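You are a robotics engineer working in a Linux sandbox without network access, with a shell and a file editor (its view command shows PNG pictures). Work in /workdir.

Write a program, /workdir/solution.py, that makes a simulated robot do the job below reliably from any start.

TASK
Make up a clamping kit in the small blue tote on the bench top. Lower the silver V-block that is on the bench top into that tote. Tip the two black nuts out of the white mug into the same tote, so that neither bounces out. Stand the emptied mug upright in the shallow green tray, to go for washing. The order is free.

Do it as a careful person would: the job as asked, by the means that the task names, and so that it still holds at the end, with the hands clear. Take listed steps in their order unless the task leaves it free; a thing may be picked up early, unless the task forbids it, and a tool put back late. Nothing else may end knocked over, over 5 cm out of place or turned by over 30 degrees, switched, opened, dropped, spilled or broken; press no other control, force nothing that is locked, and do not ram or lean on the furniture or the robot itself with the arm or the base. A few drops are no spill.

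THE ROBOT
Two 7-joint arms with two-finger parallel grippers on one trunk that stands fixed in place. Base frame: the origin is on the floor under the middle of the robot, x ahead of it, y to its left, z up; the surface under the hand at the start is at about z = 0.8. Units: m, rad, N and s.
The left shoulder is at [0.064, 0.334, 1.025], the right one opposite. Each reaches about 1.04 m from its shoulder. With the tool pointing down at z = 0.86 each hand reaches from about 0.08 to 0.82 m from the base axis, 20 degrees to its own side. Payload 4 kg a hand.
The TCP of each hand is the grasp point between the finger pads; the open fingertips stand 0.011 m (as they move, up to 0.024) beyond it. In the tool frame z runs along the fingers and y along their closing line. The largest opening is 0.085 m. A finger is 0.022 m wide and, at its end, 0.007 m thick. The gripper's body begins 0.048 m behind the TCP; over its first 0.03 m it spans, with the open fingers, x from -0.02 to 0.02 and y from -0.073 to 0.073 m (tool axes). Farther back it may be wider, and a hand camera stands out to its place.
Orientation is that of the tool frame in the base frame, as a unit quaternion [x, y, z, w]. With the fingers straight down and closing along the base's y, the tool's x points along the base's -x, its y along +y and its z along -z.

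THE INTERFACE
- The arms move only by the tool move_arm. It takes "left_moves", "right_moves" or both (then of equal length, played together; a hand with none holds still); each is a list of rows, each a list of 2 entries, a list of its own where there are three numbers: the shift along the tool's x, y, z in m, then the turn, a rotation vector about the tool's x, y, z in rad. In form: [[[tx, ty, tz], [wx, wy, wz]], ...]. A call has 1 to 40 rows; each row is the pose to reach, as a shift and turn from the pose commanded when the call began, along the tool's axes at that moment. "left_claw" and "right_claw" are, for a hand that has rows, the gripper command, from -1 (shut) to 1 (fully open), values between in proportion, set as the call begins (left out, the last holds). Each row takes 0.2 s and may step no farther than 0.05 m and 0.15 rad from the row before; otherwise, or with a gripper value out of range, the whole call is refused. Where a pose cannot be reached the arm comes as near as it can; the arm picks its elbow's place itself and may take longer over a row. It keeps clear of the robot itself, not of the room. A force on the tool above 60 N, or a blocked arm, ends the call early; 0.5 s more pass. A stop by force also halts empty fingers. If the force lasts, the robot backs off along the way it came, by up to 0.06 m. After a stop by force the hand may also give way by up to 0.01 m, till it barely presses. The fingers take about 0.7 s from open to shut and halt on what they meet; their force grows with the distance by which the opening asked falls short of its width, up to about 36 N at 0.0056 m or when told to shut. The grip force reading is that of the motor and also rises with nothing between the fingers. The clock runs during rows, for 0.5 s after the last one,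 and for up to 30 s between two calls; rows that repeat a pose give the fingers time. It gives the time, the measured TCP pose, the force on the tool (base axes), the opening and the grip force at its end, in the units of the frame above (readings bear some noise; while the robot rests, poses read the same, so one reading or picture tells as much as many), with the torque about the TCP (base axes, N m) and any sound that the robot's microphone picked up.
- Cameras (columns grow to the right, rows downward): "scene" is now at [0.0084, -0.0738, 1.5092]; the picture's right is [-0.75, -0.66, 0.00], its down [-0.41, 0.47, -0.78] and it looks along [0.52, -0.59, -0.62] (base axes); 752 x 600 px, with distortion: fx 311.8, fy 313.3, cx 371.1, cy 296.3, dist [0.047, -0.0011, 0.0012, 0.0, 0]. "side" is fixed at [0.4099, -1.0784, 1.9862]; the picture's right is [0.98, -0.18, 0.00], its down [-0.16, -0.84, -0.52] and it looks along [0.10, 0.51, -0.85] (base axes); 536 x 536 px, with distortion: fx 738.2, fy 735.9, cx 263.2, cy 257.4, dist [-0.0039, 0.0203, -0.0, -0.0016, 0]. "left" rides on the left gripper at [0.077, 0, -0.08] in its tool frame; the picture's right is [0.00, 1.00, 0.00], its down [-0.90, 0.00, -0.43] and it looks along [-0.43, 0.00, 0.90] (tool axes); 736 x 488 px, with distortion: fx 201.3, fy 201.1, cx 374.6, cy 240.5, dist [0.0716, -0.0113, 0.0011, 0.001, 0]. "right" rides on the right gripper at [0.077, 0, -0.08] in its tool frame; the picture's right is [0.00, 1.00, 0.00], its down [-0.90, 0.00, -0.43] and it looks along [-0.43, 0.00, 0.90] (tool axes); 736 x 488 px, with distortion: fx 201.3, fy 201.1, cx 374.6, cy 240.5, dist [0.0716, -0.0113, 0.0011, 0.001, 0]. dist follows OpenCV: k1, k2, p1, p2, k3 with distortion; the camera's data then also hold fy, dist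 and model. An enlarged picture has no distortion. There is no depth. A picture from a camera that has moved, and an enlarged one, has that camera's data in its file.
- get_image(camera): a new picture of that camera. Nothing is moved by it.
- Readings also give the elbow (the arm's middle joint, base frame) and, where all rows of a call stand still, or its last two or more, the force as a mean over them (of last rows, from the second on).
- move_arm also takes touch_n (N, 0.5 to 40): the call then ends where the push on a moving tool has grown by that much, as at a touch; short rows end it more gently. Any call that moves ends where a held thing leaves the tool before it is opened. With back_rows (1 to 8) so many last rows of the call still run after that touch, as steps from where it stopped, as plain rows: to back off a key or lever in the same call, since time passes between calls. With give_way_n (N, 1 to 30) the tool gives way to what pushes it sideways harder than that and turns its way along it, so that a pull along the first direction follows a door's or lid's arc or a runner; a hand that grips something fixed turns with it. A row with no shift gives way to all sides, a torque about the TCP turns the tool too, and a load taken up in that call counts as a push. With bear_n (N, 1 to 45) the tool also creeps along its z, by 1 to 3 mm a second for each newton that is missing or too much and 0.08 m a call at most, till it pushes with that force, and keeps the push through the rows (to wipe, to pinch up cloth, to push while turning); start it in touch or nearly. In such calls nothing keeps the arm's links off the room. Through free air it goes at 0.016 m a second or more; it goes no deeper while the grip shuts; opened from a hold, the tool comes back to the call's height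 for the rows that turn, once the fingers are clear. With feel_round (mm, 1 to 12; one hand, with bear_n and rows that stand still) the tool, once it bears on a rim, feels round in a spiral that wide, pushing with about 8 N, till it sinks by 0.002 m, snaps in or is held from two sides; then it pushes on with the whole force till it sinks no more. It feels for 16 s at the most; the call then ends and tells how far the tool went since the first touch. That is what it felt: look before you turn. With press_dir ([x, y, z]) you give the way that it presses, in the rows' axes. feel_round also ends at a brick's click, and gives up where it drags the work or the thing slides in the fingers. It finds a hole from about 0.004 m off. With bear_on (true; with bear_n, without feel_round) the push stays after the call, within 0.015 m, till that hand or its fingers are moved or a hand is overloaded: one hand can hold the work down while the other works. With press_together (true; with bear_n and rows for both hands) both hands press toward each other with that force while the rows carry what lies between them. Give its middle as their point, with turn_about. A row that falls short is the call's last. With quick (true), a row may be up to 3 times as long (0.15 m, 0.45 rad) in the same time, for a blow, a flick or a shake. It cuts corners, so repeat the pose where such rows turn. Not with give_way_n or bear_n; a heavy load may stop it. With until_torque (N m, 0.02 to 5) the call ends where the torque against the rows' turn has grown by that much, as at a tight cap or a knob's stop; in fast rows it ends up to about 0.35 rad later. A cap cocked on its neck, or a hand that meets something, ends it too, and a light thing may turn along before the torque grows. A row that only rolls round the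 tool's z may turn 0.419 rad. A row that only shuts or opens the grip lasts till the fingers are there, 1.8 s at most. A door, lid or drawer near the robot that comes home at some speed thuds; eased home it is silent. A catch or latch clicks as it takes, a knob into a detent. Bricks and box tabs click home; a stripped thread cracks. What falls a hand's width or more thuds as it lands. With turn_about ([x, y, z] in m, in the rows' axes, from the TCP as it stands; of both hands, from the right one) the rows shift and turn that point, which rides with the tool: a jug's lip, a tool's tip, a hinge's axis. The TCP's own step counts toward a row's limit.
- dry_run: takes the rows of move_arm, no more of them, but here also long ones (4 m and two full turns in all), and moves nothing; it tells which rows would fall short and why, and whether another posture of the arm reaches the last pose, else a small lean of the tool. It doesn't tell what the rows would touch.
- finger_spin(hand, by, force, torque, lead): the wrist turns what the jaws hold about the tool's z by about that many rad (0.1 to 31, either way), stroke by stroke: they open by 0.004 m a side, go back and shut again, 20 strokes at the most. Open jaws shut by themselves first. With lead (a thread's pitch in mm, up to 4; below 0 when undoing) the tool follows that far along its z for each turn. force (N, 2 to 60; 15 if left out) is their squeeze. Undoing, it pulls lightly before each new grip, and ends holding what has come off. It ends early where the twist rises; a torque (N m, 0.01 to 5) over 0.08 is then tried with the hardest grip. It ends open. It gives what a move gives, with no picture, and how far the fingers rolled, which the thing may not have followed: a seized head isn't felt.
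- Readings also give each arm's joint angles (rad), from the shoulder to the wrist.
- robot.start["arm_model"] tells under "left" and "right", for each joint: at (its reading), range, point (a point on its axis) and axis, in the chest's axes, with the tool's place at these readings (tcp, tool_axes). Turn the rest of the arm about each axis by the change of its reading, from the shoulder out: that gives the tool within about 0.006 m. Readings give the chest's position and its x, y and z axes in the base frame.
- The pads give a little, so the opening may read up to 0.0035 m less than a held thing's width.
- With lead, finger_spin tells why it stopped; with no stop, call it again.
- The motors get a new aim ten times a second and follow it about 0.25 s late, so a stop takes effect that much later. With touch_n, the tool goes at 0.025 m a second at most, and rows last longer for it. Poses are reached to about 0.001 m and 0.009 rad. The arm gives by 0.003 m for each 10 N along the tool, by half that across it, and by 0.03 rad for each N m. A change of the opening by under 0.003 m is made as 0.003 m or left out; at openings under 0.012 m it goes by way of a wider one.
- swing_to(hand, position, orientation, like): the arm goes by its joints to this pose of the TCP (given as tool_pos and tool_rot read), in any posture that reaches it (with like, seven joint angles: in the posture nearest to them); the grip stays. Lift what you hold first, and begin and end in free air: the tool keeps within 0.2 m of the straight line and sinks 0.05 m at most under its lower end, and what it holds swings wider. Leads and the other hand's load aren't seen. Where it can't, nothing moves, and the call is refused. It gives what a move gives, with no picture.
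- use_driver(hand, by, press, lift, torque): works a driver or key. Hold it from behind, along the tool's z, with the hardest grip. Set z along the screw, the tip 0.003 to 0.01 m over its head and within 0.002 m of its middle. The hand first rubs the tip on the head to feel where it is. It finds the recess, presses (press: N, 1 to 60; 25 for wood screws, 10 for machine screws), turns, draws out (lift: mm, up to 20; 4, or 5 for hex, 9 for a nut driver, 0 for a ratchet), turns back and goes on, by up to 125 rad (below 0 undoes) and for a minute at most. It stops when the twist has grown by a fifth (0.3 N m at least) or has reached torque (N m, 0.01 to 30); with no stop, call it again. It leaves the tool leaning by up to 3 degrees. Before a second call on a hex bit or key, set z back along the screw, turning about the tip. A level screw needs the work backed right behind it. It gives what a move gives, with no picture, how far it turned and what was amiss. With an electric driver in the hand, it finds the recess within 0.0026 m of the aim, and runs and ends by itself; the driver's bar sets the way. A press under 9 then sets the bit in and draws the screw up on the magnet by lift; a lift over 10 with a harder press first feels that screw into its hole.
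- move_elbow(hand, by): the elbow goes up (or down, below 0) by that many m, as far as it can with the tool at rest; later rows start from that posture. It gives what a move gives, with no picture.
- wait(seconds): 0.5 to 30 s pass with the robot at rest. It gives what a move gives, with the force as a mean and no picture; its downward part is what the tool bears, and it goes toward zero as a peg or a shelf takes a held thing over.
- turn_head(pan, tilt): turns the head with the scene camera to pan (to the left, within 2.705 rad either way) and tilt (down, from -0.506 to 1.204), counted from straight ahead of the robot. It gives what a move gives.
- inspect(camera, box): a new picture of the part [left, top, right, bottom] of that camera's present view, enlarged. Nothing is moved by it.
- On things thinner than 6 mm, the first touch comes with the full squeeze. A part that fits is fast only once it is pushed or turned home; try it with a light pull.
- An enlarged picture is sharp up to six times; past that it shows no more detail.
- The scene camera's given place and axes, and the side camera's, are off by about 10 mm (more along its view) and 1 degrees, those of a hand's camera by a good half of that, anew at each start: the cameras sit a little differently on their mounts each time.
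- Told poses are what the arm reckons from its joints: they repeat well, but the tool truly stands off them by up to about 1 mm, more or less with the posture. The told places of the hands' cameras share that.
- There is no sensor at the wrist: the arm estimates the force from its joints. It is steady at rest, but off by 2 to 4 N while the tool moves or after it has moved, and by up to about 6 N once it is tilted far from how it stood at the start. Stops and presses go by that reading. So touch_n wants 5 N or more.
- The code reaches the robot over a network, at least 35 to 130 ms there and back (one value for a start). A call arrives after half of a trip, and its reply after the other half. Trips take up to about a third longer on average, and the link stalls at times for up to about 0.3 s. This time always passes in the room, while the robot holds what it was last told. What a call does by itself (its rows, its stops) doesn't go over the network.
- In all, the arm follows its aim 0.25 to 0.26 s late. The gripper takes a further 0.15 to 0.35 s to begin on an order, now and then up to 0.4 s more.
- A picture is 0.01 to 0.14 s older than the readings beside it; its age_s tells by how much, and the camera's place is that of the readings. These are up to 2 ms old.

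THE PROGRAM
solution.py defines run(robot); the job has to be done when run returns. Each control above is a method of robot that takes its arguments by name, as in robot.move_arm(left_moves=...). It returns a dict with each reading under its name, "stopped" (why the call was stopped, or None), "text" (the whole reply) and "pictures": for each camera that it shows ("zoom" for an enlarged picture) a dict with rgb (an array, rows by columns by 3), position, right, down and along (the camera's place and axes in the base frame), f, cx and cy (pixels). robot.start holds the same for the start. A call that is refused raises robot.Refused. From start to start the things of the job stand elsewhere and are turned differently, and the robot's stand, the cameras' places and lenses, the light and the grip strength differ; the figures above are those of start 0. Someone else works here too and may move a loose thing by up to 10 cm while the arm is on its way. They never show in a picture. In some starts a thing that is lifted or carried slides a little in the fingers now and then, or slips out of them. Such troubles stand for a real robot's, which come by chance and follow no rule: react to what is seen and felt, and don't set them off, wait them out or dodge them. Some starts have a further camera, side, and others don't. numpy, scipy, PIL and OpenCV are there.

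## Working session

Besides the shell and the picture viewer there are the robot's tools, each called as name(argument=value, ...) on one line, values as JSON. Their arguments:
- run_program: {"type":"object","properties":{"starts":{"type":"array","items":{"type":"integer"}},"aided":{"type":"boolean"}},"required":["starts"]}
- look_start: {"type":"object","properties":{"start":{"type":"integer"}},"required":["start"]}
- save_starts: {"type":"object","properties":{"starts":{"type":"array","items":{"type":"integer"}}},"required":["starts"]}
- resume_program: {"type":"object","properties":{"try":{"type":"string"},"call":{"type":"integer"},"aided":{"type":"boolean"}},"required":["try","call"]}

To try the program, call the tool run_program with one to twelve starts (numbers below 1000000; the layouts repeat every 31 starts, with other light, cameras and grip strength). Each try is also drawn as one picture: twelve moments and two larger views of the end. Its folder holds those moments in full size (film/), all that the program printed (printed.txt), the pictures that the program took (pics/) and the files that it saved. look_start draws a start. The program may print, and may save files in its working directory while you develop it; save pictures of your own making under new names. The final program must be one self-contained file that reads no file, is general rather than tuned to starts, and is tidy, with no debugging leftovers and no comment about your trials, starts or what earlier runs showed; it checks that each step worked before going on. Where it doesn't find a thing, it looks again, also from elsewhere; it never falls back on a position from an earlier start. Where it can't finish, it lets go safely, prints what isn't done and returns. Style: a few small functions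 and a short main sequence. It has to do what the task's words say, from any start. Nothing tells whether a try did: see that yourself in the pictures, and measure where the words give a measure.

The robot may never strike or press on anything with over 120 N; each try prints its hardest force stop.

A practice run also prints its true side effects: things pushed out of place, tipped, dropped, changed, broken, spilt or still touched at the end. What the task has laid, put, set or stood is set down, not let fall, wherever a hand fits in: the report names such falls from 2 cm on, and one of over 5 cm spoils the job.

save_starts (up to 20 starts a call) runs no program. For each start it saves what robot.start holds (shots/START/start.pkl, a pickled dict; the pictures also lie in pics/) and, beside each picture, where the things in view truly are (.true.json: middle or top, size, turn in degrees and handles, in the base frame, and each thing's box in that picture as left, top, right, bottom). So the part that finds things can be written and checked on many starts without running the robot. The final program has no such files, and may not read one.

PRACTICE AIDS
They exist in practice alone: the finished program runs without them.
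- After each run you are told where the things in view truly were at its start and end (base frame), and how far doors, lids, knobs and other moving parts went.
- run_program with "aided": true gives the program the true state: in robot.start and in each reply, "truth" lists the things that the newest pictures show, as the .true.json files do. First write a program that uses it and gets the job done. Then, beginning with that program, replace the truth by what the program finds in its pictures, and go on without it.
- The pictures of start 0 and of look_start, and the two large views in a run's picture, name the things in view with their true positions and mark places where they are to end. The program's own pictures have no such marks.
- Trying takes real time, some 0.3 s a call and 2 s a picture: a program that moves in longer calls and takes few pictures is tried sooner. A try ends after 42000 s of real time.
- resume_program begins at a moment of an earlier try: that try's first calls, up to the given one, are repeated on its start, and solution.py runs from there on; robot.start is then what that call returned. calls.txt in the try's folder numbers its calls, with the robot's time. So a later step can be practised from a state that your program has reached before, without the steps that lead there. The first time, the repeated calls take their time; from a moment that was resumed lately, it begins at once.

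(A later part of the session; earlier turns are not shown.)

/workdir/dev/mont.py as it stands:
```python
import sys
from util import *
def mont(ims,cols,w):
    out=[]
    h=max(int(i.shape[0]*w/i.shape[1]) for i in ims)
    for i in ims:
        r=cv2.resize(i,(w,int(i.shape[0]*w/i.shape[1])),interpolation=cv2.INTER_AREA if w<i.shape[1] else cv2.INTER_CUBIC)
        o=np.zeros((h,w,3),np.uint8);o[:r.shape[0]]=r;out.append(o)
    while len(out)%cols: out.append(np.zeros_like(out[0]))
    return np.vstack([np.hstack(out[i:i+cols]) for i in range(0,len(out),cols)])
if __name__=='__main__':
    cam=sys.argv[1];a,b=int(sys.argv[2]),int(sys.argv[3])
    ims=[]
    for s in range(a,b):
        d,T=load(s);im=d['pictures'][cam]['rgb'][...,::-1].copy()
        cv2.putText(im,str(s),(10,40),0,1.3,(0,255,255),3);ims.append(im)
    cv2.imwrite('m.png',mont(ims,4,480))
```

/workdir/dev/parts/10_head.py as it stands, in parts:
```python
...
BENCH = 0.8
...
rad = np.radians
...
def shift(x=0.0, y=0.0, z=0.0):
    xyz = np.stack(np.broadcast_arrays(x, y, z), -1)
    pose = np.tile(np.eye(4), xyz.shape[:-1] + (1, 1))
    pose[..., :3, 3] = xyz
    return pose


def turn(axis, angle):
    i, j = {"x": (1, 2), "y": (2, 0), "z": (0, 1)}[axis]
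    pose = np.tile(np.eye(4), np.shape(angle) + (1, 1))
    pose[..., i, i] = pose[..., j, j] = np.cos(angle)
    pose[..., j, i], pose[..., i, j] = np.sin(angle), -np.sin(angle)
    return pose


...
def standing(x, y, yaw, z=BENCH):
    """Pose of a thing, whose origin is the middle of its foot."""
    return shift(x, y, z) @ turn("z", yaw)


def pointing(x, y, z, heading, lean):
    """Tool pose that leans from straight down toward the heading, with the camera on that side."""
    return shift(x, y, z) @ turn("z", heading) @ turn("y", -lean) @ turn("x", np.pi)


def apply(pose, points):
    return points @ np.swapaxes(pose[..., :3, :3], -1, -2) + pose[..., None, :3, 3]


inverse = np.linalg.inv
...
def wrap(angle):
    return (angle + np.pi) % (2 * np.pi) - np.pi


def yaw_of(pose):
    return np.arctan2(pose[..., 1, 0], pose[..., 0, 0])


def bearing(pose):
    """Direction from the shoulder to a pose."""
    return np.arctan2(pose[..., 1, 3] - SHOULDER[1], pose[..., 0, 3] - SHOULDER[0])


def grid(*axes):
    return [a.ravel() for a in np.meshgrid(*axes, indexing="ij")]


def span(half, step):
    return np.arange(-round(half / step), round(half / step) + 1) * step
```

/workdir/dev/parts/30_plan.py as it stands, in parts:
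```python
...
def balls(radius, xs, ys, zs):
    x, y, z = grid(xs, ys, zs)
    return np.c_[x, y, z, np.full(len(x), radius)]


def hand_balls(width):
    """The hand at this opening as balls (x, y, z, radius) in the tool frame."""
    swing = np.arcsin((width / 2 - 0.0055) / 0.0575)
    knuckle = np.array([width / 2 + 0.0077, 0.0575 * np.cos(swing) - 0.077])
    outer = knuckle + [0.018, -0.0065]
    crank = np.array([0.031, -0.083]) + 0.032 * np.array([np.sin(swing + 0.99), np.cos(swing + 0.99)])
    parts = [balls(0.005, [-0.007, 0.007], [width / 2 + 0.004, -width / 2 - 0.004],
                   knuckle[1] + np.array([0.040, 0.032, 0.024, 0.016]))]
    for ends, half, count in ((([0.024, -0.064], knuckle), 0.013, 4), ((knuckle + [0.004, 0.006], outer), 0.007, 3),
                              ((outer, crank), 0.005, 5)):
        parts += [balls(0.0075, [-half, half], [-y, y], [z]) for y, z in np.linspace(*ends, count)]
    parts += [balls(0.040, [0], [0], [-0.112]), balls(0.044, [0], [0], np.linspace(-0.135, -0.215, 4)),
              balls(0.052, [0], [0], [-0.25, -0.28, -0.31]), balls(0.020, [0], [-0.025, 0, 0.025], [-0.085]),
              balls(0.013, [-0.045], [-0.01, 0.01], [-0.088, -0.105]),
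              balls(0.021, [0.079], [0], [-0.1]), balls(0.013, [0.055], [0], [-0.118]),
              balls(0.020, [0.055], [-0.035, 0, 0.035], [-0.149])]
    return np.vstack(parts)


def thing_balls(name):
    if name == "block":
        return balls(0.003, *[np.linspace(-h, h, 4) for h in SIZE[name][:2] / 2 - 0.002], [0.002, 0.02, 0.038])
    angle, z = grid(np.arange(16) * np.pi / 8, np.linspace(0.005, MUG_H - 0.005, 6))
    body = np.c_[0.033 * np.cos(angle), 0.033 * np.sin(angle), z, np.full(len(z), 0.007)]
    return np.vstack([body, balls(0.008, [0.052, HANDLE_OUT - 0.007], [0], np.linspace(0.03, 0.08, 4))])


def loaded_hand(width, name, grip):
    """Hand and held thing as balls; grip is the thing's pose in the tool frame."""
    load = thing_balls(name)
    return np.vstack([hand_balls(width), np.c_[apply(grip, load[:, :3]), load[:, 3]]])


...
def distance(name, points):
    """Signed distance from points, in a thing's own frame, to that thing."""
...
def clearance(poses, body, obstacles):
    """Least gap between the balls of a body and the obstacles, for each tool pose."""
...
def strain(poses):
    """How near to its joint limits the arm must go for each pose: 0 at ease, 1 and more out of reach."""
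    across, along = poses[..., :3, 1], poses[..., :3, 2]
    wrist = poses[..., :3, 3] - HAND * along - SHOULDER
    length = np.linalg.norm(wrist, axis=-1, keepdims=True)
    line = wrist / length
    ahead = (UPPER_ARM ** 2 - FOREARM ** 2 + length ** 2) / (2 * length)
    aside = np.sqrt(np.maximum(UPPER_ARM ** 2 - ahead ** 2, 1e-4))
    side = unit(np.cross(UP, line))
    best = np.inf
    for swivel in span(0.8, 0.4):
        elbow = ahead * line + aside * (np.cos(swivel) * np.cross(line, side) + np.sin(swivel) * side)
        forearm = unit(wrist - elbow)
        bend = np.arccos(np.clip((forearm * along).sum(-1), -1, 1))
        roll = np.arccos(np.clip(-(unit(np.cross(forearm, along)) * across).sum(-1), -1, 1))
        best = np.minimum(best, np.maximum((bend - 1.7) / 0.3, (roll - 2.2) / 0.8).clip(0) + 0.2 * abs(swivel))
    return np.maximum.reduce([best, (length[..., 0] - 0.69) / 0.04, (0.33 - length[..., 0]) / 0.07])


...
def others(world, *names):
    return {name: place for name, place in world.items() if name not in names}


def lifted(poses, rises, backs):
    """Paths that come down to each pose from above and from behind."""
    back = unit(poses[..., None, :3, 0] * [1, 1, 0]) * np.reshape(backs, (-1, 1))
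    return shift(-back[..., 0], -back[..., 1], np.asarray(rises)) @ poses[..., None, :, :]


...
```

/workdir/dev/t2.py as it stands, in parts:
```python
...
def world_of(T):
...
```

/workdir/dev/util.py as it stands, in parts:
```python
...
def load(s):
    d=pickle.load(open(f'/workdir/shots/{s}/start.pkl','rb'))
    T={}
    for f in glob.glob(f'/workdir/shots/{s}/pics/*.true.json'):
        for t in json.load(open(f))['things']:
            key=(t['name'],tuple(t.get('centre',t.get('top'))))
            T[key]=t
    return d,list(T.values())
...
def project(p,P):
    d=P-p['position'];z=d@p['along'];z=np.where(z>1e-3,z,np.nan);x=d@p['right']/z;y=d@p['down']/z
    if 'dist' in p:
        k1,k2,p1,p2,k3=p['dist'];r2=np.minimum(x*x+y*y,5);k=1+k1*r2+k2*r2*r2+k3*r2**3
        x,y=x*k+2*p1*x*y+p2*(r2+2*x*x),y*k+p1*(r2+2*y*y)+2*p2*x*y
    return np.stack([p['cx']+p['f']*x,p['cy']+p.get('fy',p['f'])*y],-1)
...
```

```bash
cd /workdir/dev; cat > t3.py <<'E'
from t2 import *
hb=hand_balls(0.056)
def limiting(pose,body,w):
    return min((float((distance(n,apply(inverse(p)@pose,body[:,:3]))-body[:,3]).min()),n,body[(distance(n,apply(inverse(p)@pose,body[:,:3]))-body[:,3]).argmin()].round(3).tolist()) for n,p in w.items())
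# best clearance vs lean and heading relative to tote
w={'tote':standing(0,0,0)}
for hz in (0.031,0.042):
 print('grip height',hz)
 for lean in (15,20,25,30,35,40,45):
  row=[]
  for h in (0,15,30,45,60,75,90):
    g=pointing(-0.008*np.sin(rad(lean)),0,BENCH+hz,0,rad(lean));grip=inverse(g)@standing(0,0,0)
    x,y=grid(span(0.07,0.004),span(0.04,0.004))
    P=standing(x,y,rad(h),BENCH+0.005)@inverse(grip)
    body=loaded_hand(0.054,'block',grip)
    c=clearance(lifted(P,[0,0.02,0.04],[0,0,0]),body,w).min(-1);i=c.argmax()
    row.append('%.3f(%.2f,%.2f)'%(c[i],x[i],y[i]))
    if h==45: L=limiting(P[i],body,w)
  print(lean,*row,L[2])
for s in (11,20,25,28):
    d,T=load(s);w=world_of(T);block=w['block'];print(s)
    for q in range(4):
        lean=rad(np.arange(0,66,10));h=yaw_of(block)+q*np.pi/2
        P=pointing(block[0,3],block[1,3],0.831,h,lean)
        print('  ',round(np.degrees(wrap(h-bearing(block)))),strain(P).round(1),clearance(P,hand_balls(.068),others(w,'block')))
E
python3 t3.py
```

```text
grip height 0.031
15 -0.006(-0.06,0.00) -0.007(-0.05,0.00) -0.002(-0.02,0.01) 0.006(-0.02,0.01) 0.006(-0.01,0.02) 0.006(-0.01,0.02) 0.007(-0.02,0.03) [-0.005, 0.062, -0.077, 0.008]
20 -0.006(-0.05,0.00) -0.007(-0.04,0.01) -0.001(-0.01,0.01) 0.004(-0.01,0.02) 0.002(-0.01,0.02) 0.001(-0.02,0.03) 0.003(-0.02,0.03) [-0.005, 0.062, -0.077, 0.008]
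25 -0.006(-0.04,0.00) -0.006(-0.04,0.01) -0.003(-0.00,0.02) 0.002(-0.01,0.02) 0.000(-0.01,0.03) -0.001(-0.01,0.03) -0.001(-0.02,0.04) [-0.005, 0.062, -0.077, 0.008]
30 -0.008(-0.04,0.00) -0.008(-0.03,0.01) -0.006(0.00,0.02) -0.002(-0.00,0.02) -0.006(-0.01,0.03) -0.006(-0.02,0.04) -0.006(-0.02,0.01) [-0.045, 0.01, -0.105, 0.013]
35 -0.009(0.02,-0.02) -0.008(0.02,0.01) -0.007(0.01,0.02) -0.003(0.00,0.03) -0.009(-0.01,0.04) -0.010(0.07,-0.04) -0.011(-0.05,-0.02) [-0.045, 0.01, -0.105, 0.013]
40 -0.009(0.02,-0.02) -0.009(-0.07,-0.04) -0.007(0.02,0.02) -0.005(0.00,0.03) -0.010(-0.01,0.04) -0.010(-0.07,-0.04) -0.010(-0.07,-0.03) [0.007, -0.031, 0.016, 0.005]
45 -0.009(-0.06,-0.00) -0.008(0.03,0.02) -0.008(0.02,0.02) -0.006(0.00,0.03) -0.009(-0.07,-0.04) -0.009(-0.07,-0.04) -0.010(-0.07,-0.04) [-0.045, 0.01, -0.105, 0.013]
grip height 0.042
15 -0.004(-0.06,0.00) -0.003(-0.05,0.00) 0.001(-0.03,0.01) 0.006(-0.02,0.01) 0.011(-0.01,0.02) 0.011(-0.01,0.02) 0.011(-0.01,0.02) [0.007, -0.053, -0.03, 0.008]
20 -0.004(-0.05,0.00) -0.005(-0.05,0.00) -0.001(-0.03,0.01) 0.005(-0.02,0.02) 0.005(-0.01,0.02) 0.004(-0.01,0.02) 0.007(-0.02,0.03) [0.007, -0.053, -0.03, 0.008]
25 -0.004(-0.04,0.00) -0.005(-0.04,0.01) -0.002(-0.01,0.01) 0.003(-0.01,0.02) 0.000(-0.01,0.03) -0.000(-0.02,-0.00) 0.004(-0.02,-0.00) [0.007, -0.053, -0.03, 0.008]
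30 -0.006(-0.04,0.00) -0.006(-0.03,0.01) -0.003(0.00,0.02) 0.001(-0.01,0.02) -0.004(-0.01,0.03) -0.002(-0.02,0.00) 0.004(-0.02,0.00) [0.007, -0.053, -0.03, 0.008]
35 -0.006(-0.04,0.00) -0.006(-0.03,0.01) -0.004(0.01,0.02) -0.001(0.00,0.03) -0.006(-0.01,0.03) -0.002(-0.02,0.00) -0.001(-0.02,0.01) [0.007, -0.031, 0.016, 0.005]
40 -0.006(0.02,0.00) -0.006(0.02,0.01) -0.005(0.02,0.02) -0.005(0.00,0.03) -0.009(-0.01,0.00) -0.007(-0.02,0.01) -0.007(-0.03,0.02) [0.007, -0.031, 0.016, 0.005]
45 -0.009(-0.06,-0.00) -0.008(0.03,0.02) -0.008(0.02,0.02) -0.006(0.00,0.03) -0.009(-0.07,-0.04) -0.009(-0.07,-0.04) -0.010(-0.07,-0.04) [-0.045, 0.01, -0.105, 0.013]
11
   104 [3.  3.3 3.7 4.1 4.6 5.  5.4] [0.017 0.02  0.022 0.024 0.025 0.027 0.028]
   -166 [3.  4.2 5.5 6.6 7.6 8.6 9.3] [ 0.011  0.03  -0.002 -0.049 -0.052 -0.088 -0.118]
   -76 [3.  2.7 2.4 2.3 2.2 2.2 2.2] [0.017 0.014 0.01  0.009 0.009 0.01  0.011]
   14 [3.  1.7 0.4 0.  0.  0.  0.2] [ 0.031  0.014  0.    -0.014 -0.017 -0.036 -0.041]
20
   103 [7.2 7.5 7.8 8.2 8.6 9.  9.3] [0.053 0.047 0.04  0.033 0.028 0.023 0.002]
   -167 [ 7.2  8.5  9.7 10.8 11.9 12.8 13.6] [ 0.036  0.02  -0.029 -0.076 -0.078 -0.114 -0.144]
   -77 [7.2 6.9 6.7 6.5 6.4 6.4 6.4] [0.053 0.055 0.039 0.024 0.05  0.038 0.029]
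   13 [7.2 5.9 4.6 3.3 2.2 1.3 0.5] [ 0.063  0.048  0.033  0.02   0.01  -0.011 -0.024]
25
   169 [2.3 3.6 4.8 6.  7.  7.9 8.7] [ 0.01   0.023  0.035  0.03   0.036  0.01  -0.012]
   -101 [2.3 2.6 2.9 3.3 3.7 4.  4.4] [-0.003  0.002  0.007  0.009  0.009  0.008 -0.005]
   -11 [2.3 1.  0.  0.  0.  0.1 0.2] [ 0.008 -0.003 -0.015 -0.013 -0.023 -0.037 -0.042]
   79 [2.3 2.1 1.9 1.8 1.8 1.8 2. ] [-0.003 -0.011 -0.011 -0.011 -0.012 -0.011 -0.011]
28
   0 [1.1 0.  0.  0.  0.  0.1 0.2] [-0.004 -0.005 -0.007 -0.009 -0.012 -0.012 -0.011]
   90 [1.1 1.1 1.2 1.3 1.5 1.8 2. ] [0.03  0.04  0.04  0.039 0.038 0.037 0.037]
   180 [1.2 2.4 3.7 4.8 5.9 6.8 7.6] [-0.004 -0.002 -0.038 -0.087 -0.091 -0.129 -0.16 ]
   -90 [1.1 1.1 1.2 1.4 1.6 1.9 2.1] [ 0.03   0.017  0.005 -0.005 -0.004 -0.015 -0.023]
```

```bash
cd /workdir; cat > solution.py <<'E'
import numpy as np, pickle
from scipy.spatial.transform import Rotation as R
def quat(z,x):
    z=np.array(z,float);z/=np.linalg.norm(z);x=np.array(x,float);x-=z*(x@z);x/=np.linalg.norm(x)
    return R.from_matrix(np.c_[x,np.cross(z,x),z]).as_quat().tolist()
def run(robot):
    log=[]
    a=np.radians(25.5)
    r=robot.swing_to(hand='left',position=[0.5,0.0,1.11],orientation=quat([0,-np.cos(a),np.sin(a)],[0,0,1]))
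    r=robot.swing_to(hand='right',position=[0.5,-0.35,1.14],orientation=quat([0,0,-1],[1,0,0]),like=[0,0.3,0,1.3,0,1.5,0])
    def shot():
        z=robot.inspect(camera='left',box=[284,180,464,300]);log.append((r,z))
    shot()
    r=robot.move_arm(right_moves=[[[0,0,0],[0,0,np.pi/2*(i+1)/4]] for i in range(4)]);shot()
    r=robot.move_arm(right_moves=[[[0,0,0],[0,0,0]]],right_claw=0.05/0.0425-1);shot()
    r=robot.move_arm(right_moves=[[[0,0,0],[0,0,-np.pi/2*(i+1)/4]] for i in range(4)]);shot()
    r=robot.swing_to(hand='left',position=[0.25,0.35,1.2],orientation=quat([0,0,-1],[1,0,0]))
    r=robot.move_arm(right_moves=[[[0,0,0.04*(i+1)],[0,0,0]] for i in range(4)])
    print(r['right_tool_pos'],r['right_joint angles'])
    print(robot.dry_run(right_moves=[[[0.22+0.004*i,0,0],[0,0,0]] for i in range(20)])['text'])
    r=robot.move_arm(right_moves=[[[0.04*(i+1),0,0],[0,0,0]] for i in range(5)])
    for i in range(8):
        r=robot.move_arm(right_moves=[[[0.01,0,0],[0,0,0]]])
        print(r['right_tool_pos'],r['right_tool_rot'],r['right_joint angles'],r['right_ft_force'],r['stopped'],r['text'].split('\n')[0])
    pickle.dump(log,open('log.pkl','wb'))
E
```

```text
(no output)
```

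run_program(starts=[0])

```text
start 0: the program crashed; ended at 0 s after 1 calls; force stops 0; side effects: none; picture: runs/004_start0/film.png
truly, at the start (base frame, m): vee block middle [0.623, -0.506, 0.82], turned 45.0 degrees; small parts tote middle [0.424, -0.622, 0.85], turned 54.0 degrees; mug middle [0.51, -0.394, 0.847], turned -90.0 degrees; flange nut middle [0.51, -0.36, 0.815], turned -90.0 degrees; finished parts tote top [0.799, -0.34, 0.805], turned 177.0 degrees; die block middle [0.49, -0.046, 0.81], turned -88.0 degrees; die block middle [0.41, -0.047, 0.81], turned -89.0 degrees; die block middle [0.49, -0.135, 0.81], turned -89.0 degrees; die block middle [0.41, -0.135, 0.81], turned -90.0 degrees; die block middle [0.49, 0.042, 0.81], turned -88.0 degrees; die block middle [0.41, 0.043, 0.81], turned -93.0 degrees; die block middle [0.49, -0.227, 0.81], turned -86.0 degrees; die block middle [0.411, -0.228, 0.81], turned -91.0 degrees
truly, at the end (base frame, m): vee block middle [0.623, -0.506, 0.82], turned 45.0 degrees; small parts tote middle [0.424, -0.622, 0.85], turned 54.0 degrees; mug middle [0.51, -0.394, 0.847], turned -90.0 degrees; flange nut middle [0.51, -0.36, 0.815], turned -90.0 degrees; finished parts tote top [0.799, -0.34, 0.805], turned 177.0 degrees; die block middle [0.49, -0.046, 0.81], turned -88.0 degrees; die block middle [0.41, -0.047, 0.81], turned -89.0 degrees; die block middle [0.49, -0.135, 0.81], turned -89.0 degrees; die block middle [0.41, -0.135, 0.81], turned -90.0 degrees; die block middle [0.49, 0.042, 0.81], turned -88.0 degrees; die block middle [0.41, 0.043, 0.81], turned -93.0 degrees; die block middle [0.49, -0.227, 0.81], turned -86.0 degrees; die block middle [0.411, -0.228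, 0.81], turned -91.0 degrees
Traceback (most recent call last):
  File "solution.py", line 9, in run
    r=robot.swing_to(hand='left',position=[0.5,0.0,1.11],orientation=quat([0,-np.cos(a),np.sin(a)],[0,0,1]))
Refused: it found no way there; nothing moved
```

```bash
cd /workdir; python3 - <<'E'
s=open('solution.py').read()
s=s.replace("position=[0.5,0.0,1.11],orientation=quat([0,-np.cos(a),np.sin(a)],[0,0,1]))","position=[0.5,0.05,1.25],orientation=quat([0,-1,0],[0,0,1]))\n    r=robot.move_arm(left_moves=[[[-0.02*(i+1)/4,0,0.05*(i+1)/4],[0,a*(i+1)/4,0]] for i in range(4)])")
s=s.replace("[0.5,-0.35,1.14]","[0.5,-0.35,1.19]").replace("0.04*(i+1)],[0,0,0]] for i in range(4)","0.042*(i+1)],[0,0,0]] for i in range(5)")
s=s.replace("    r=robot.swing_to(hand='left',position=[0.25,0.35,1.2],orientation=quat([0,0,-1],[1,0,0]))\n","")
open('solution.py','w').write(s)
E
```

```text
(no output)
```

run_program(starts=[0], aided=true)

```text
start 0: the program ran to its end; ended at 31 s after 21 calls; force stops 0; side effects: none; picture: runs/005_start0/film.png
truly, at the start (base frame, m): vee block middle [0.623, -0.506, 0.82], turned 45.0 degrees; small parts tote middle [0.424, -0.622, 0.85], turned 54.0 degrees; mug middle [0.51, -0.394, 0.847], turned -90.0 degrees; flange nut middle [0.51, -0.36, 0.815], turned -90.0 degrees; finished parts tote top [0.799, -0.34, 0.805], turned 177.0 degrees; die block middle [0.49, -0.046, 0.81], turned -88.0 degrees; die block middle [0.41, -0.047, 0.81], turned -89.0 degrees; die block middle [0.49, -0.135, 0.81], turned -89.0 degrees; die block middle [0.41, -0.135, 0.81], turned -90.0 degrees; die block middle [0.49, 0.042, 0.81], turned -88.0 degrees; die block middle [0.41, 0.043, 0.81], turned -93.0 degrees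; die block middle [0.49, -0.227, 0.81], turned -86.0 degrees; die block middle [0.411, -0.228, 0.81], turned -91.0 degrees
truly, at the end (base frame, m): vee block middle [0.623, -0.506, 0.82], turned 45.0 degrees; small parts tote middle [0.424, -0.622, 0.85], turned 54.0 degrees; mug middle [0.51, -0.394, 0.847], turned -90.0 degrees; flange nut middle [0.51, -0.36, 0.815], turned -90.0 degrees; finished parts tote top [0.799, -0.34, 0.805], turned 177.0 degrees; finished parts tote middle [0.799, -0.34, 0.84], turned 177.0 degrees; die block middle [0.49, -0.227, 0.81], turned -86.0 degrees; die block middle [0.49, -0.135, 0.81], turned -89.0 degrees; die block middle [0.411, -0.228, 0.81], turned -91.0 degrees; grinding room bench first drawer middle [0.496, -0.287, 0.671], slid to 0.0 (shut 0.0, open 0.372); die block middle [0.49, 0.042, 0.81], turned -88.0 degrees; die block middle [0.49, -0.046, 0.81], turned -88.0 degrees; die block middle [0.41, 0.043, 0.81], turned -93.0 degrees; die block middle [0.41, -0.047, 0.81], turned -89.0 degrees; die block middle [0.41, -0.135, 0.81], turned -90.0 degrees
truly, parts that move: grinding room bench first drawer slides from 0 (shut) to 372 (open) mm: 0 at the start, 0 to 0 on the way, 0 at the end
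[0.4999, -0.3495, 0.98] [-0.503, 0.457, -0.677, 1.6, 0.307, 1.19, -0.241]
right hand would fall short: row 9, 10, 11, 12, 13, 14, 15, 16, 17, 18, 19, 20 (row 9: joint 4 at its end (1 is at the shoulder); short by 0.005 m and 0.0 rad; no clear posture reaches the last pose from here; it does with the tool turned by [0.367, -0.367, 0.0] rad about the base axes)
[0.7099, -0.3495, 0.9795] [1.0, -0.001, -0.002, 0.001] [-0.169, 0.976, -0.548, 0.59, 0.449, 1.646, -0.127] [-0.2, 0.1, -0.9] None clock: 24.4
[0.7198, -0.3503, 0.9803] [1.0, -0.001, -0.001, 0.001] [-0.147, 1.014, -0.538, 0.497, 0.454, 1.689, -0.105] [1.2, -1.2, 0.0] None clock: 25.1
[0.7296, -0.3502, 0.98] [1.0, -0.001, -0.001, 0.0] [-0.119, 1.059, -0.525, 0.386, 0.461, 1.744, -0.077] [-0.5, -0.9, -1.7] None clock: 25.9
[0.7399, -0.3495, 0.9801] [1.0, -0.001, -0.001, 0.0] [-0.077, 1.127, -0.508, 0.216, 0.471, 1.824, -0.033] [0.1, -1.2, -0.3] None clock: 26.7
[0.7477, -0.3503, 0.9795] [1.0, -0.001, 0.004, 0.001] [-0.044, 1.197, -0.738, 0.054, 0.726, 1.895, 0.003] [-0.4, -0.9, -2.2] None clock: 28.3
[0.7477, -0.3503, 0.9795] [1.0, -0.001, 0.004, 0.001] [-0.044, 1.197, -0.738, 0.056, 0.726, 1.895, 0.003] [-0.4, -0.9, -2.2] None clock: 29.1
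[0.749, -0.3502, 0.9792] [1.0, -0.001, 0.005, 0.001] [-0.031, 1.21, -0.733, 0.021, 0.73, 1.908, 0.016] [-1.2, 0.1, -1.2] None clock: 29.9
[0.7504, -0.35, 0.9782] [1.0, 0.0, 0.008, -0.003] [-0.04, 1.204, -0.738, 0.038, 0.724, 1.894, 0.01] [-0.7, 0.6, -1.9] None clock: 30.6
```

```bash
cd /workdir/dev; cat > t4.py <<'E'
from mont import *
exec(open('parts/10_head.py').read()+open('parts/30_plan.py').read())
L=pickle.load(open('../runs/005_start0/log.pkl','rb'))
ims=[]
for r,z in L:
    p=z['pictures']['zoom'];im=p['rgb'][...,::-1].copy()
    im=(255*(im/255.)**0.55).astype(np.uint8)
    T=shift(*r['right_tool_pos']);T[:3,:3]=Rotation.from_quat(r['right_tool_rot']).as_matrix()
    b=hand_balls(r['right_width']);P=apply(T,b[:,:3]);uv=project(p,P)+[-5,3];dep=(P-p['position'])@p['along']
    m=np.zeros(im.shape[:2],np.uint8)
    for q,rr,dd in zip(uv,b[:,3],dep): cv2.circle(m,(int(q[0]),int(q[1])),int(rr*p['f']/dd),1,-1)
    im[cv2.Canny(m*255,50,100)>0]=(0,0,255)
    ims.append(im);print(p['f'],dep[0],r['right_width'],uv[0],project(p,T[:3,3]))
cv2.imwrite('m.png',mont(ims,2,900))
E
python3 t4.py
```

```text
820.0 0.5013947774166108 0.085 [377.88056184 380.40291845] [371.02664505 378.6396255 ]
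820.0 0.44738886300909536 0.085 [450.8954955  397.34290693] [370.77700508 379.14383853]
820.0 0.4480606831103193 0.0503 [419.28488649 414.9867163 ] [371.02718618 378.58005513]
820.0 0.4850765291984866 0.0503 [378.44077231 401.42905744] [371.76255764 377.92922709]
```

View /workdir/dev/m.png

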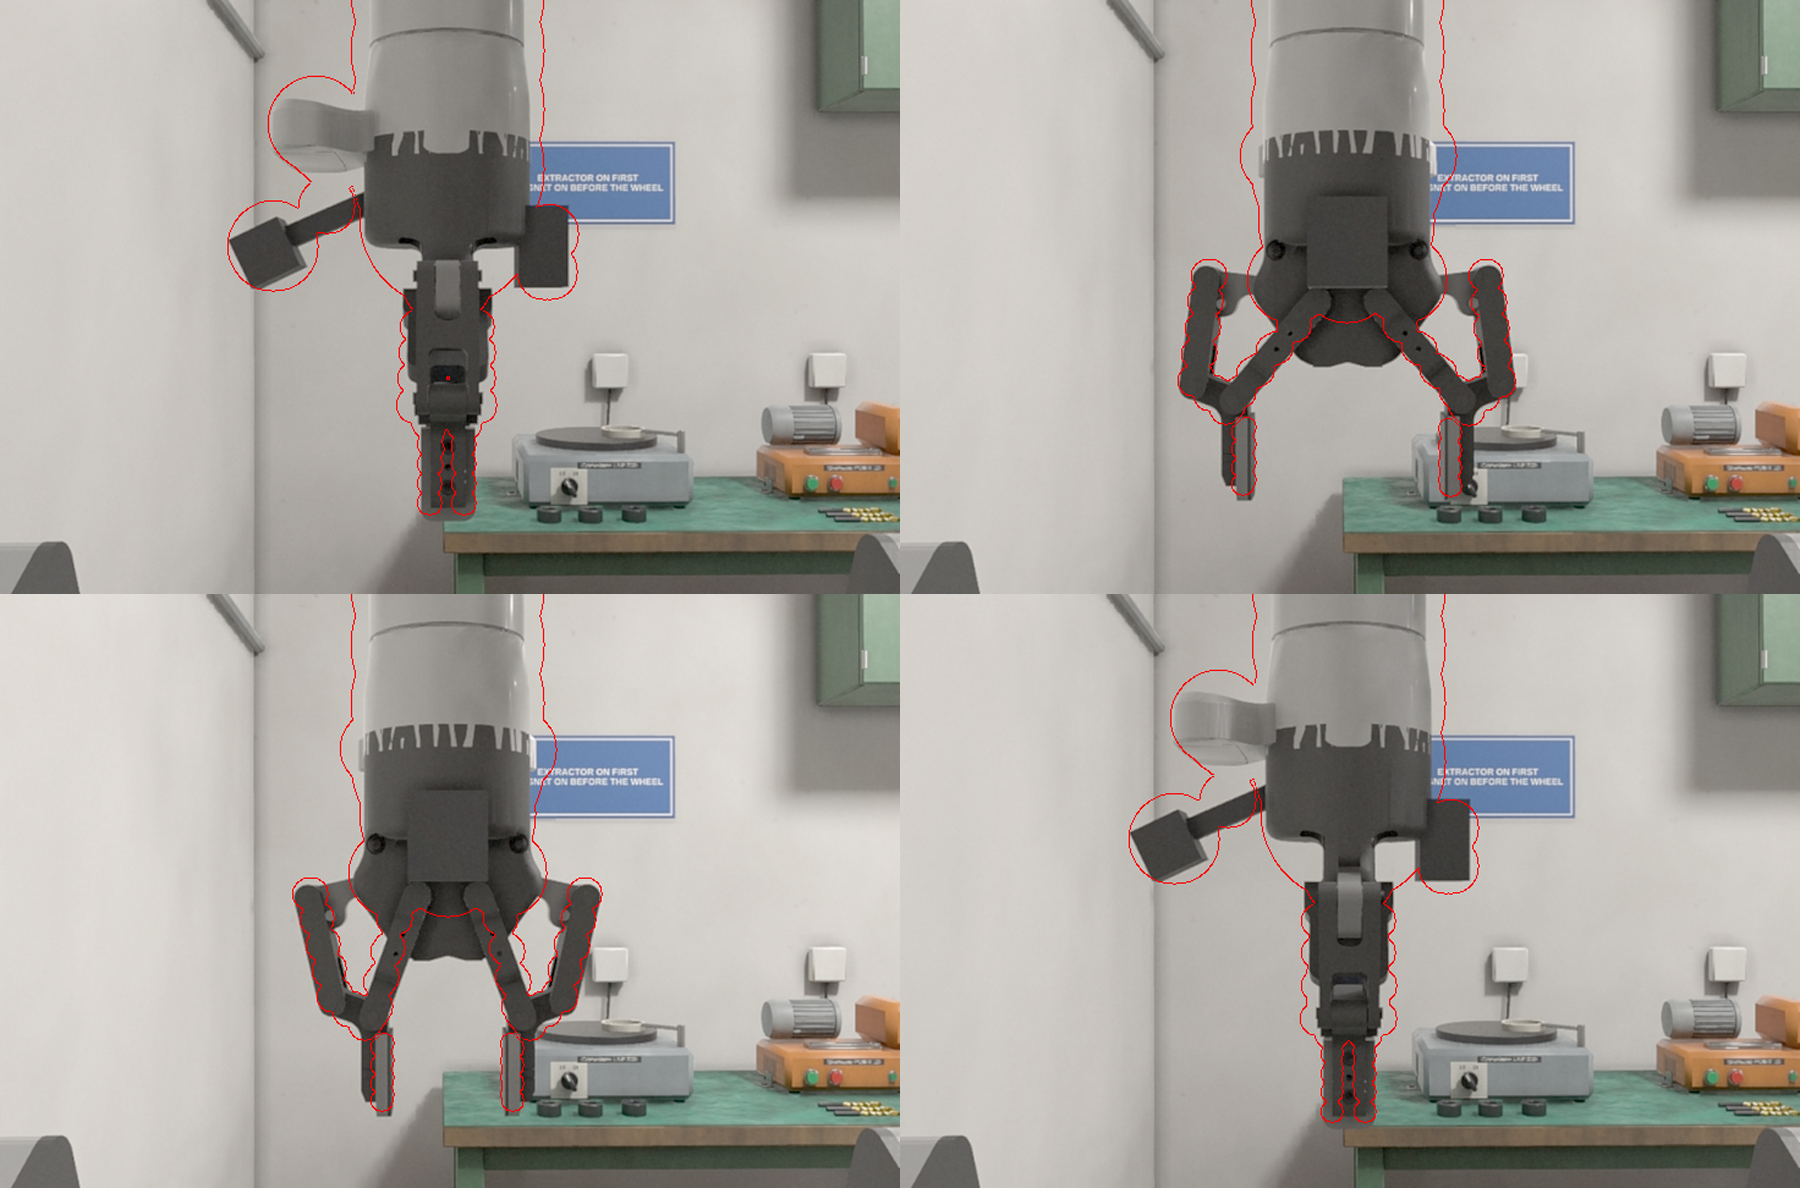

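```bash
cd /workdir/dev; python3 - <<'E'
s=open('parts/30_plan.py').read()
a=s.index('def hand_balls');b=s.index('def thing_balls')
s=s[:a]+'''def hand_balls(width):
    """The hand at this opening as balls (x, y, z, radius) in the tool frame."""
    swing = np.arcsin((width / 2 - 0.0055) / 0.0575)
    knuckle = np.array([width / 2 + 0.0077, 0.0575 * np.cos(swing) - 0.077])
    outer = knuckle + [0.018, -0.0065]
    crank = np.array([0.031, -0.083]) + 0.032 * np.array([np.sin(swing + 0.99), np.cos(swing + 0.99)])
    pad = np.array([width / 2 + 0.007, knuckle[1]])
    links = [(pad + [0, 0.038], pad + [0, 0.011], 0.005, 4), ([0.013, -0.077], knuckle, 0.013, 6),
             (knuckle + [0.004, 0.003], outer, 0.007, 3), (outer, crank, 0.007, 6)]
    parts = [balls(0.007, [-half, half], [-y, y], [z])
             for first, last, half, count in links for y, z in np.linspace(first, last, count)]
    ring = np.arange(12) * np.pi / 6
    parts += [np.c_[0.029 * np.cos(ring), 0.029 * np.sin(ring), np.full((12, 2), [-0.111, 0.010])],
              balls(0.040, [0], [0], np.linspace(-0.135, -0.215, 4)), balls(0.050, [0], [0], [-0.25, -0.28, -0.31]),
              balls(0.015, [0], [-0.027, 0.027], [-0.085]), balls(0.014, [0], [-0.011, 0.011], [-0.062]),
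              balls(0.006, [-0.051], [-0.012, 0, 0.012], [-0.086, -0.096, -0.106, -0.116]),
              balls(0.006, [-0.036], [-0.012, 0, 0.012], [-0.086]),
              balls(0.021, [0.079], [0], [-0.1]), balls(0.013, [0.055], [0], [-0.118]),
              balls(0.020, [0.055], [-0.035, 0, 0.035], [-0.152])]
    return np.vstack(parts)


'''+s[b:]
s=s.replace("(length[..., 0] - 0.69) / 0.04","(length[..., 0] - 0.70) / 0.033")
open('parts/30_plan.py','w').write(s)
E
cat > t3.py <<'E'
from t2 import *
def limiting(pose,body,w):
    return min((round(float((distance(n,apply(inverse(p)@pose,body[:,:3]))-body[:,3]).min()),4),n,body[(distance(n,apply(inverse(p)@pose,body[:,:3]))-body[:,3]).argmin()].round(3).tolist()) for n,p in w.items())
for s,L in ((20,55),(30,55),(22,25),(22,35),(7,20),(24,25),(4,15)):
  d,T=load(s);w=world_of(T)
  for hz in (0.031,0.042):
   for gap in (0,0.012):
    g=pointing(-0.008*np.sin(rad(L)),0,BENCH+hz,0,rad(L));grip=inverse(g)@standing(0,0,0)
    body=loaded_hand(0.052,'block',grip)
    x,y,yaw,tip,side=grid(span(0.06,0.005),span(0.035,0.005),rad(np.arange(0,360,7.5)),rad(np.arange(-10,36,5)),rad([-12,0,12]))
    k=abs(wrap(yaw+yaw_of(w['tote'])-bearing(w['tote'])))<1.1
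    x,y,yaw,tip,side=x[k],y[k],yaw[k],tip[k],side[k]
    P=w['tote']@standing(x,y,yaw,0.005+gap+0.025*abs(np.sin(tip))+0.022*abs(np.sin(side)))@turn('x',side)@turn('y',tip)@inverse(grip)
    paths=lifted(P,[0,0.03,0.06],[0,0,0]);st=strain(paths).max(-1);k=np.flatnonzero(st<1)
    c=clearance(paths[k,0],body,{'tote':w['tote']});k=k[np.argsort(-c)[:300]]
    c=clearance(paths[k],body,{'tote':w['tote']}).min(-1);i=k[c.argmax()]
    print(s,L,hz,gap,'c%.4f'%c.max(),'xy',x[i].round(3),y[i].round(3),'yaw',np.degrees(yaw[i]).round(),'tip',np.degrees(tip[i]).round(),'side',np.degrees(side[i]).round(),'st%.2f'%st[i],limiting(P[i],body,{'tote':w['tote']}))
E
python3 t3.py
```

```text
20 55 0.031 0 c0.0032 xy 0.015 0.01 yaw 45.0 tip 20.0 side -12.0 st0.98 (0.0032, 'tote', [-0.051, 0.012, -0.096, 0.006])
20 55 0.031 0.012 c0.0055 xy 0.01 0.0 yaw 38.0 tip 20.0 side -12.0 st0.97 (0.0055, 'tote', [-0.051, 0.012, -0.086, 0.006])
20 55 0.042 0 c0.0052 xy 0.01 0.005 yaw 45.0 tip 20.0 side -12.0 st0.93 (0.0052, 'tote', [0.007, -0.052, -0.03, 0.007])
20 55 0.042 0.012 c0.0099 xy 0.01 -0.015 yaw 75.0 tip 20.0 side -12.0 st0.88 (0.0099, 'tote', [-0.013, 0.025, -0.045, 0.007])
30 55 0.031 0 c0.0032 xy 0.02 -0.01 yaw 315.0 tip 20.0 side 12.0 st0.98 (0.0032, 'tote', [-0.051, -0.012, -0.096, 0.006])
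30 55 0.031 0.012 c0.0086 xy 0.01 0.015 yaw 285.0 tip 25.0 side 12.0 st0.90 (0.0086, 'tote', [-0.013, -0.021, -0.056, 0.007])
30 55 0.042 0 c0.0070 xy 0.01 0.02 yaw 285.0 tip 25.0 side 12.0 st0.87 (0.007, 'tote', [-0.036, 0.012, -0.086, 0.006])
30 55 0.042 0.012 c0.0126 xy 0.01 0.02 yaw 285.0 tip 25.0 side 12.0 st0.95 (0.0126, 'tote', [-0.013, -0.025, -0.045, 0.007])
22 25 0.031 0 c0.0020 xy -0.005 -0.015 yaw 90.0 tip 5.0 side 12.0 st1.00 (0.002, 'tote', [-0.013, 0.013, -0.077, 0.007])
22 25 0.031 0.012 c0.0059 xy -0.02 -0.005 yaw 90.0 tip 0.0 side 12.0 st0.94 (0.0059, 'tote', [-0.013, 0.017, -0.066, 0.007])
22 25 0.042 0 c0.0058 xy -0.005 -0.005 yaw 90.0 tip 0.0 side 12.0 st0.59 (0.0058, 'tote', [-0.013, 0.017, -0.066, 0.007])
22 25 0.042 0.012 c0.0148 xy -0.015 0.0 yaw 90.0 tip 0.0 side 12.0 st0.98 (0.0148, 'tote', [-0.013, 0.017, -0.066, 0.007])
22 35 0.031 0 c0.0042 xy -0.005 -0.02 yaw 98.0 tip 15.0 side 12.0 st0.99 (0.0042, 'tote', [-0.007, 0.062, -0.076, 0.007])
22 35 0.031 0.012 c0.0098 xy -0.01 -0.01 yaw 98.0 tip 10.0 side 12.0 st0.65 (0.0098, 'tote', [-0.036, 0.012, -0.086, 0.006])
22 35 0.042 0 c0.0081 xy -0.025 -0.01 yaw 98.0 tip 10.0 side 12.0 st0.94 (0.0081, 'tote', [-0.036, 0.012, -0.086, 0.006])
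22 35 0.042 0.012 c0.0171 xy -0.01 -0.005 yaw 90.0 tip 10.0 side 12.0 st0.94 (0.0171, 'tote', [-0.007, 0.06, -0.067, 0.007])
7 20 0.031 0 c0.0122 xy 0.005 0.005 yaw 308.0 tip 10.0 side 12.0 st0.99 (0.0122, 'tote', [0.007, 0.062, -0.076, 0.007])
7 20 0.031 0.012 c0.0185 xy 0.02 0.0 yaw 300.0 tip 5.0 side 12.0 st0.87 (0.0185, 'tote', [-0.051, 0.0, -0.086, 0.006])
7 20 0.042 0 c0.0182 xy 0.025 0.0 yaw 300.0 tip 5.0 side 12.0 st0.98 (0.0182, 'tote', [-0.051, 0.0, -0.086, 0.006])
7 20 0.042 0.012 c0.0226 xy 0.02 0.005 yaw 292.0 tip 5.0 side 12.0 st0.98 (0.0226, 'tote', [-0.007, -0.054, -0.039, 0.007])
24 25 0.031 0 c0.0230 xy 0.02 -0.005 yaw 75.0 tip 20.0 side -12.0 st0.93 (0.023, 'tote', [0.027, -0.02, 0.005, 0.003])
24 25 0.031 0.012 c0.0248 xy 0.02 -0.01 yaw 82.0 tip 20.0 side -12.0 st0.86 (0.0248, 'tote', [0.007, 0.052, -0.03, 0.007])
24 25 0.042 0 c0.0251 xy 0.02 -0.005 yaw 82.0 tip 20.0 side -12.0 st0.91 (0.0251, 'tote', [-0.007, -0.06, -0.067, 0.007])
24 25 0.042 0.012 c0.0278 xy 0.02 -0.005 yaw 82.0 tip 15.0 side -12.0 st0.53 (0.0278, 'tote', [0.022, -0.02, 0.015, 0.003])
4 15 0.031 0 c0.0225 xy -0.02 0.01 yaw 262.0 tip 15.0 side -12.0 st0.91 (0.0225, 'tote', [-0.007, -0.062, -0.076, 0.007])
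4 15 0.031 0.012 c0.0261 xy -0.02 0.005 yaw 285.0 tip 15.0 side -12.0 st0.51 (0.0261, 'tote', [0.007, -0.06, -0.067, 0.007])
4 15 0.042 0 c0.0249 xy -0.025 0.005 yaw 285.0 tip 15.0 side -12.0 st0.59 (0.0249, 'tote', [-0.007, 0.052, -0.03, 0.007])
4 15 0.042 0.012 c0.0290 xy -0.02 0.005 yaw 270.0 tip 15.0 side -12.0 st0.99 (0.029, 'tote', [-0.007, -0.058, -0.058, 0.007])
```

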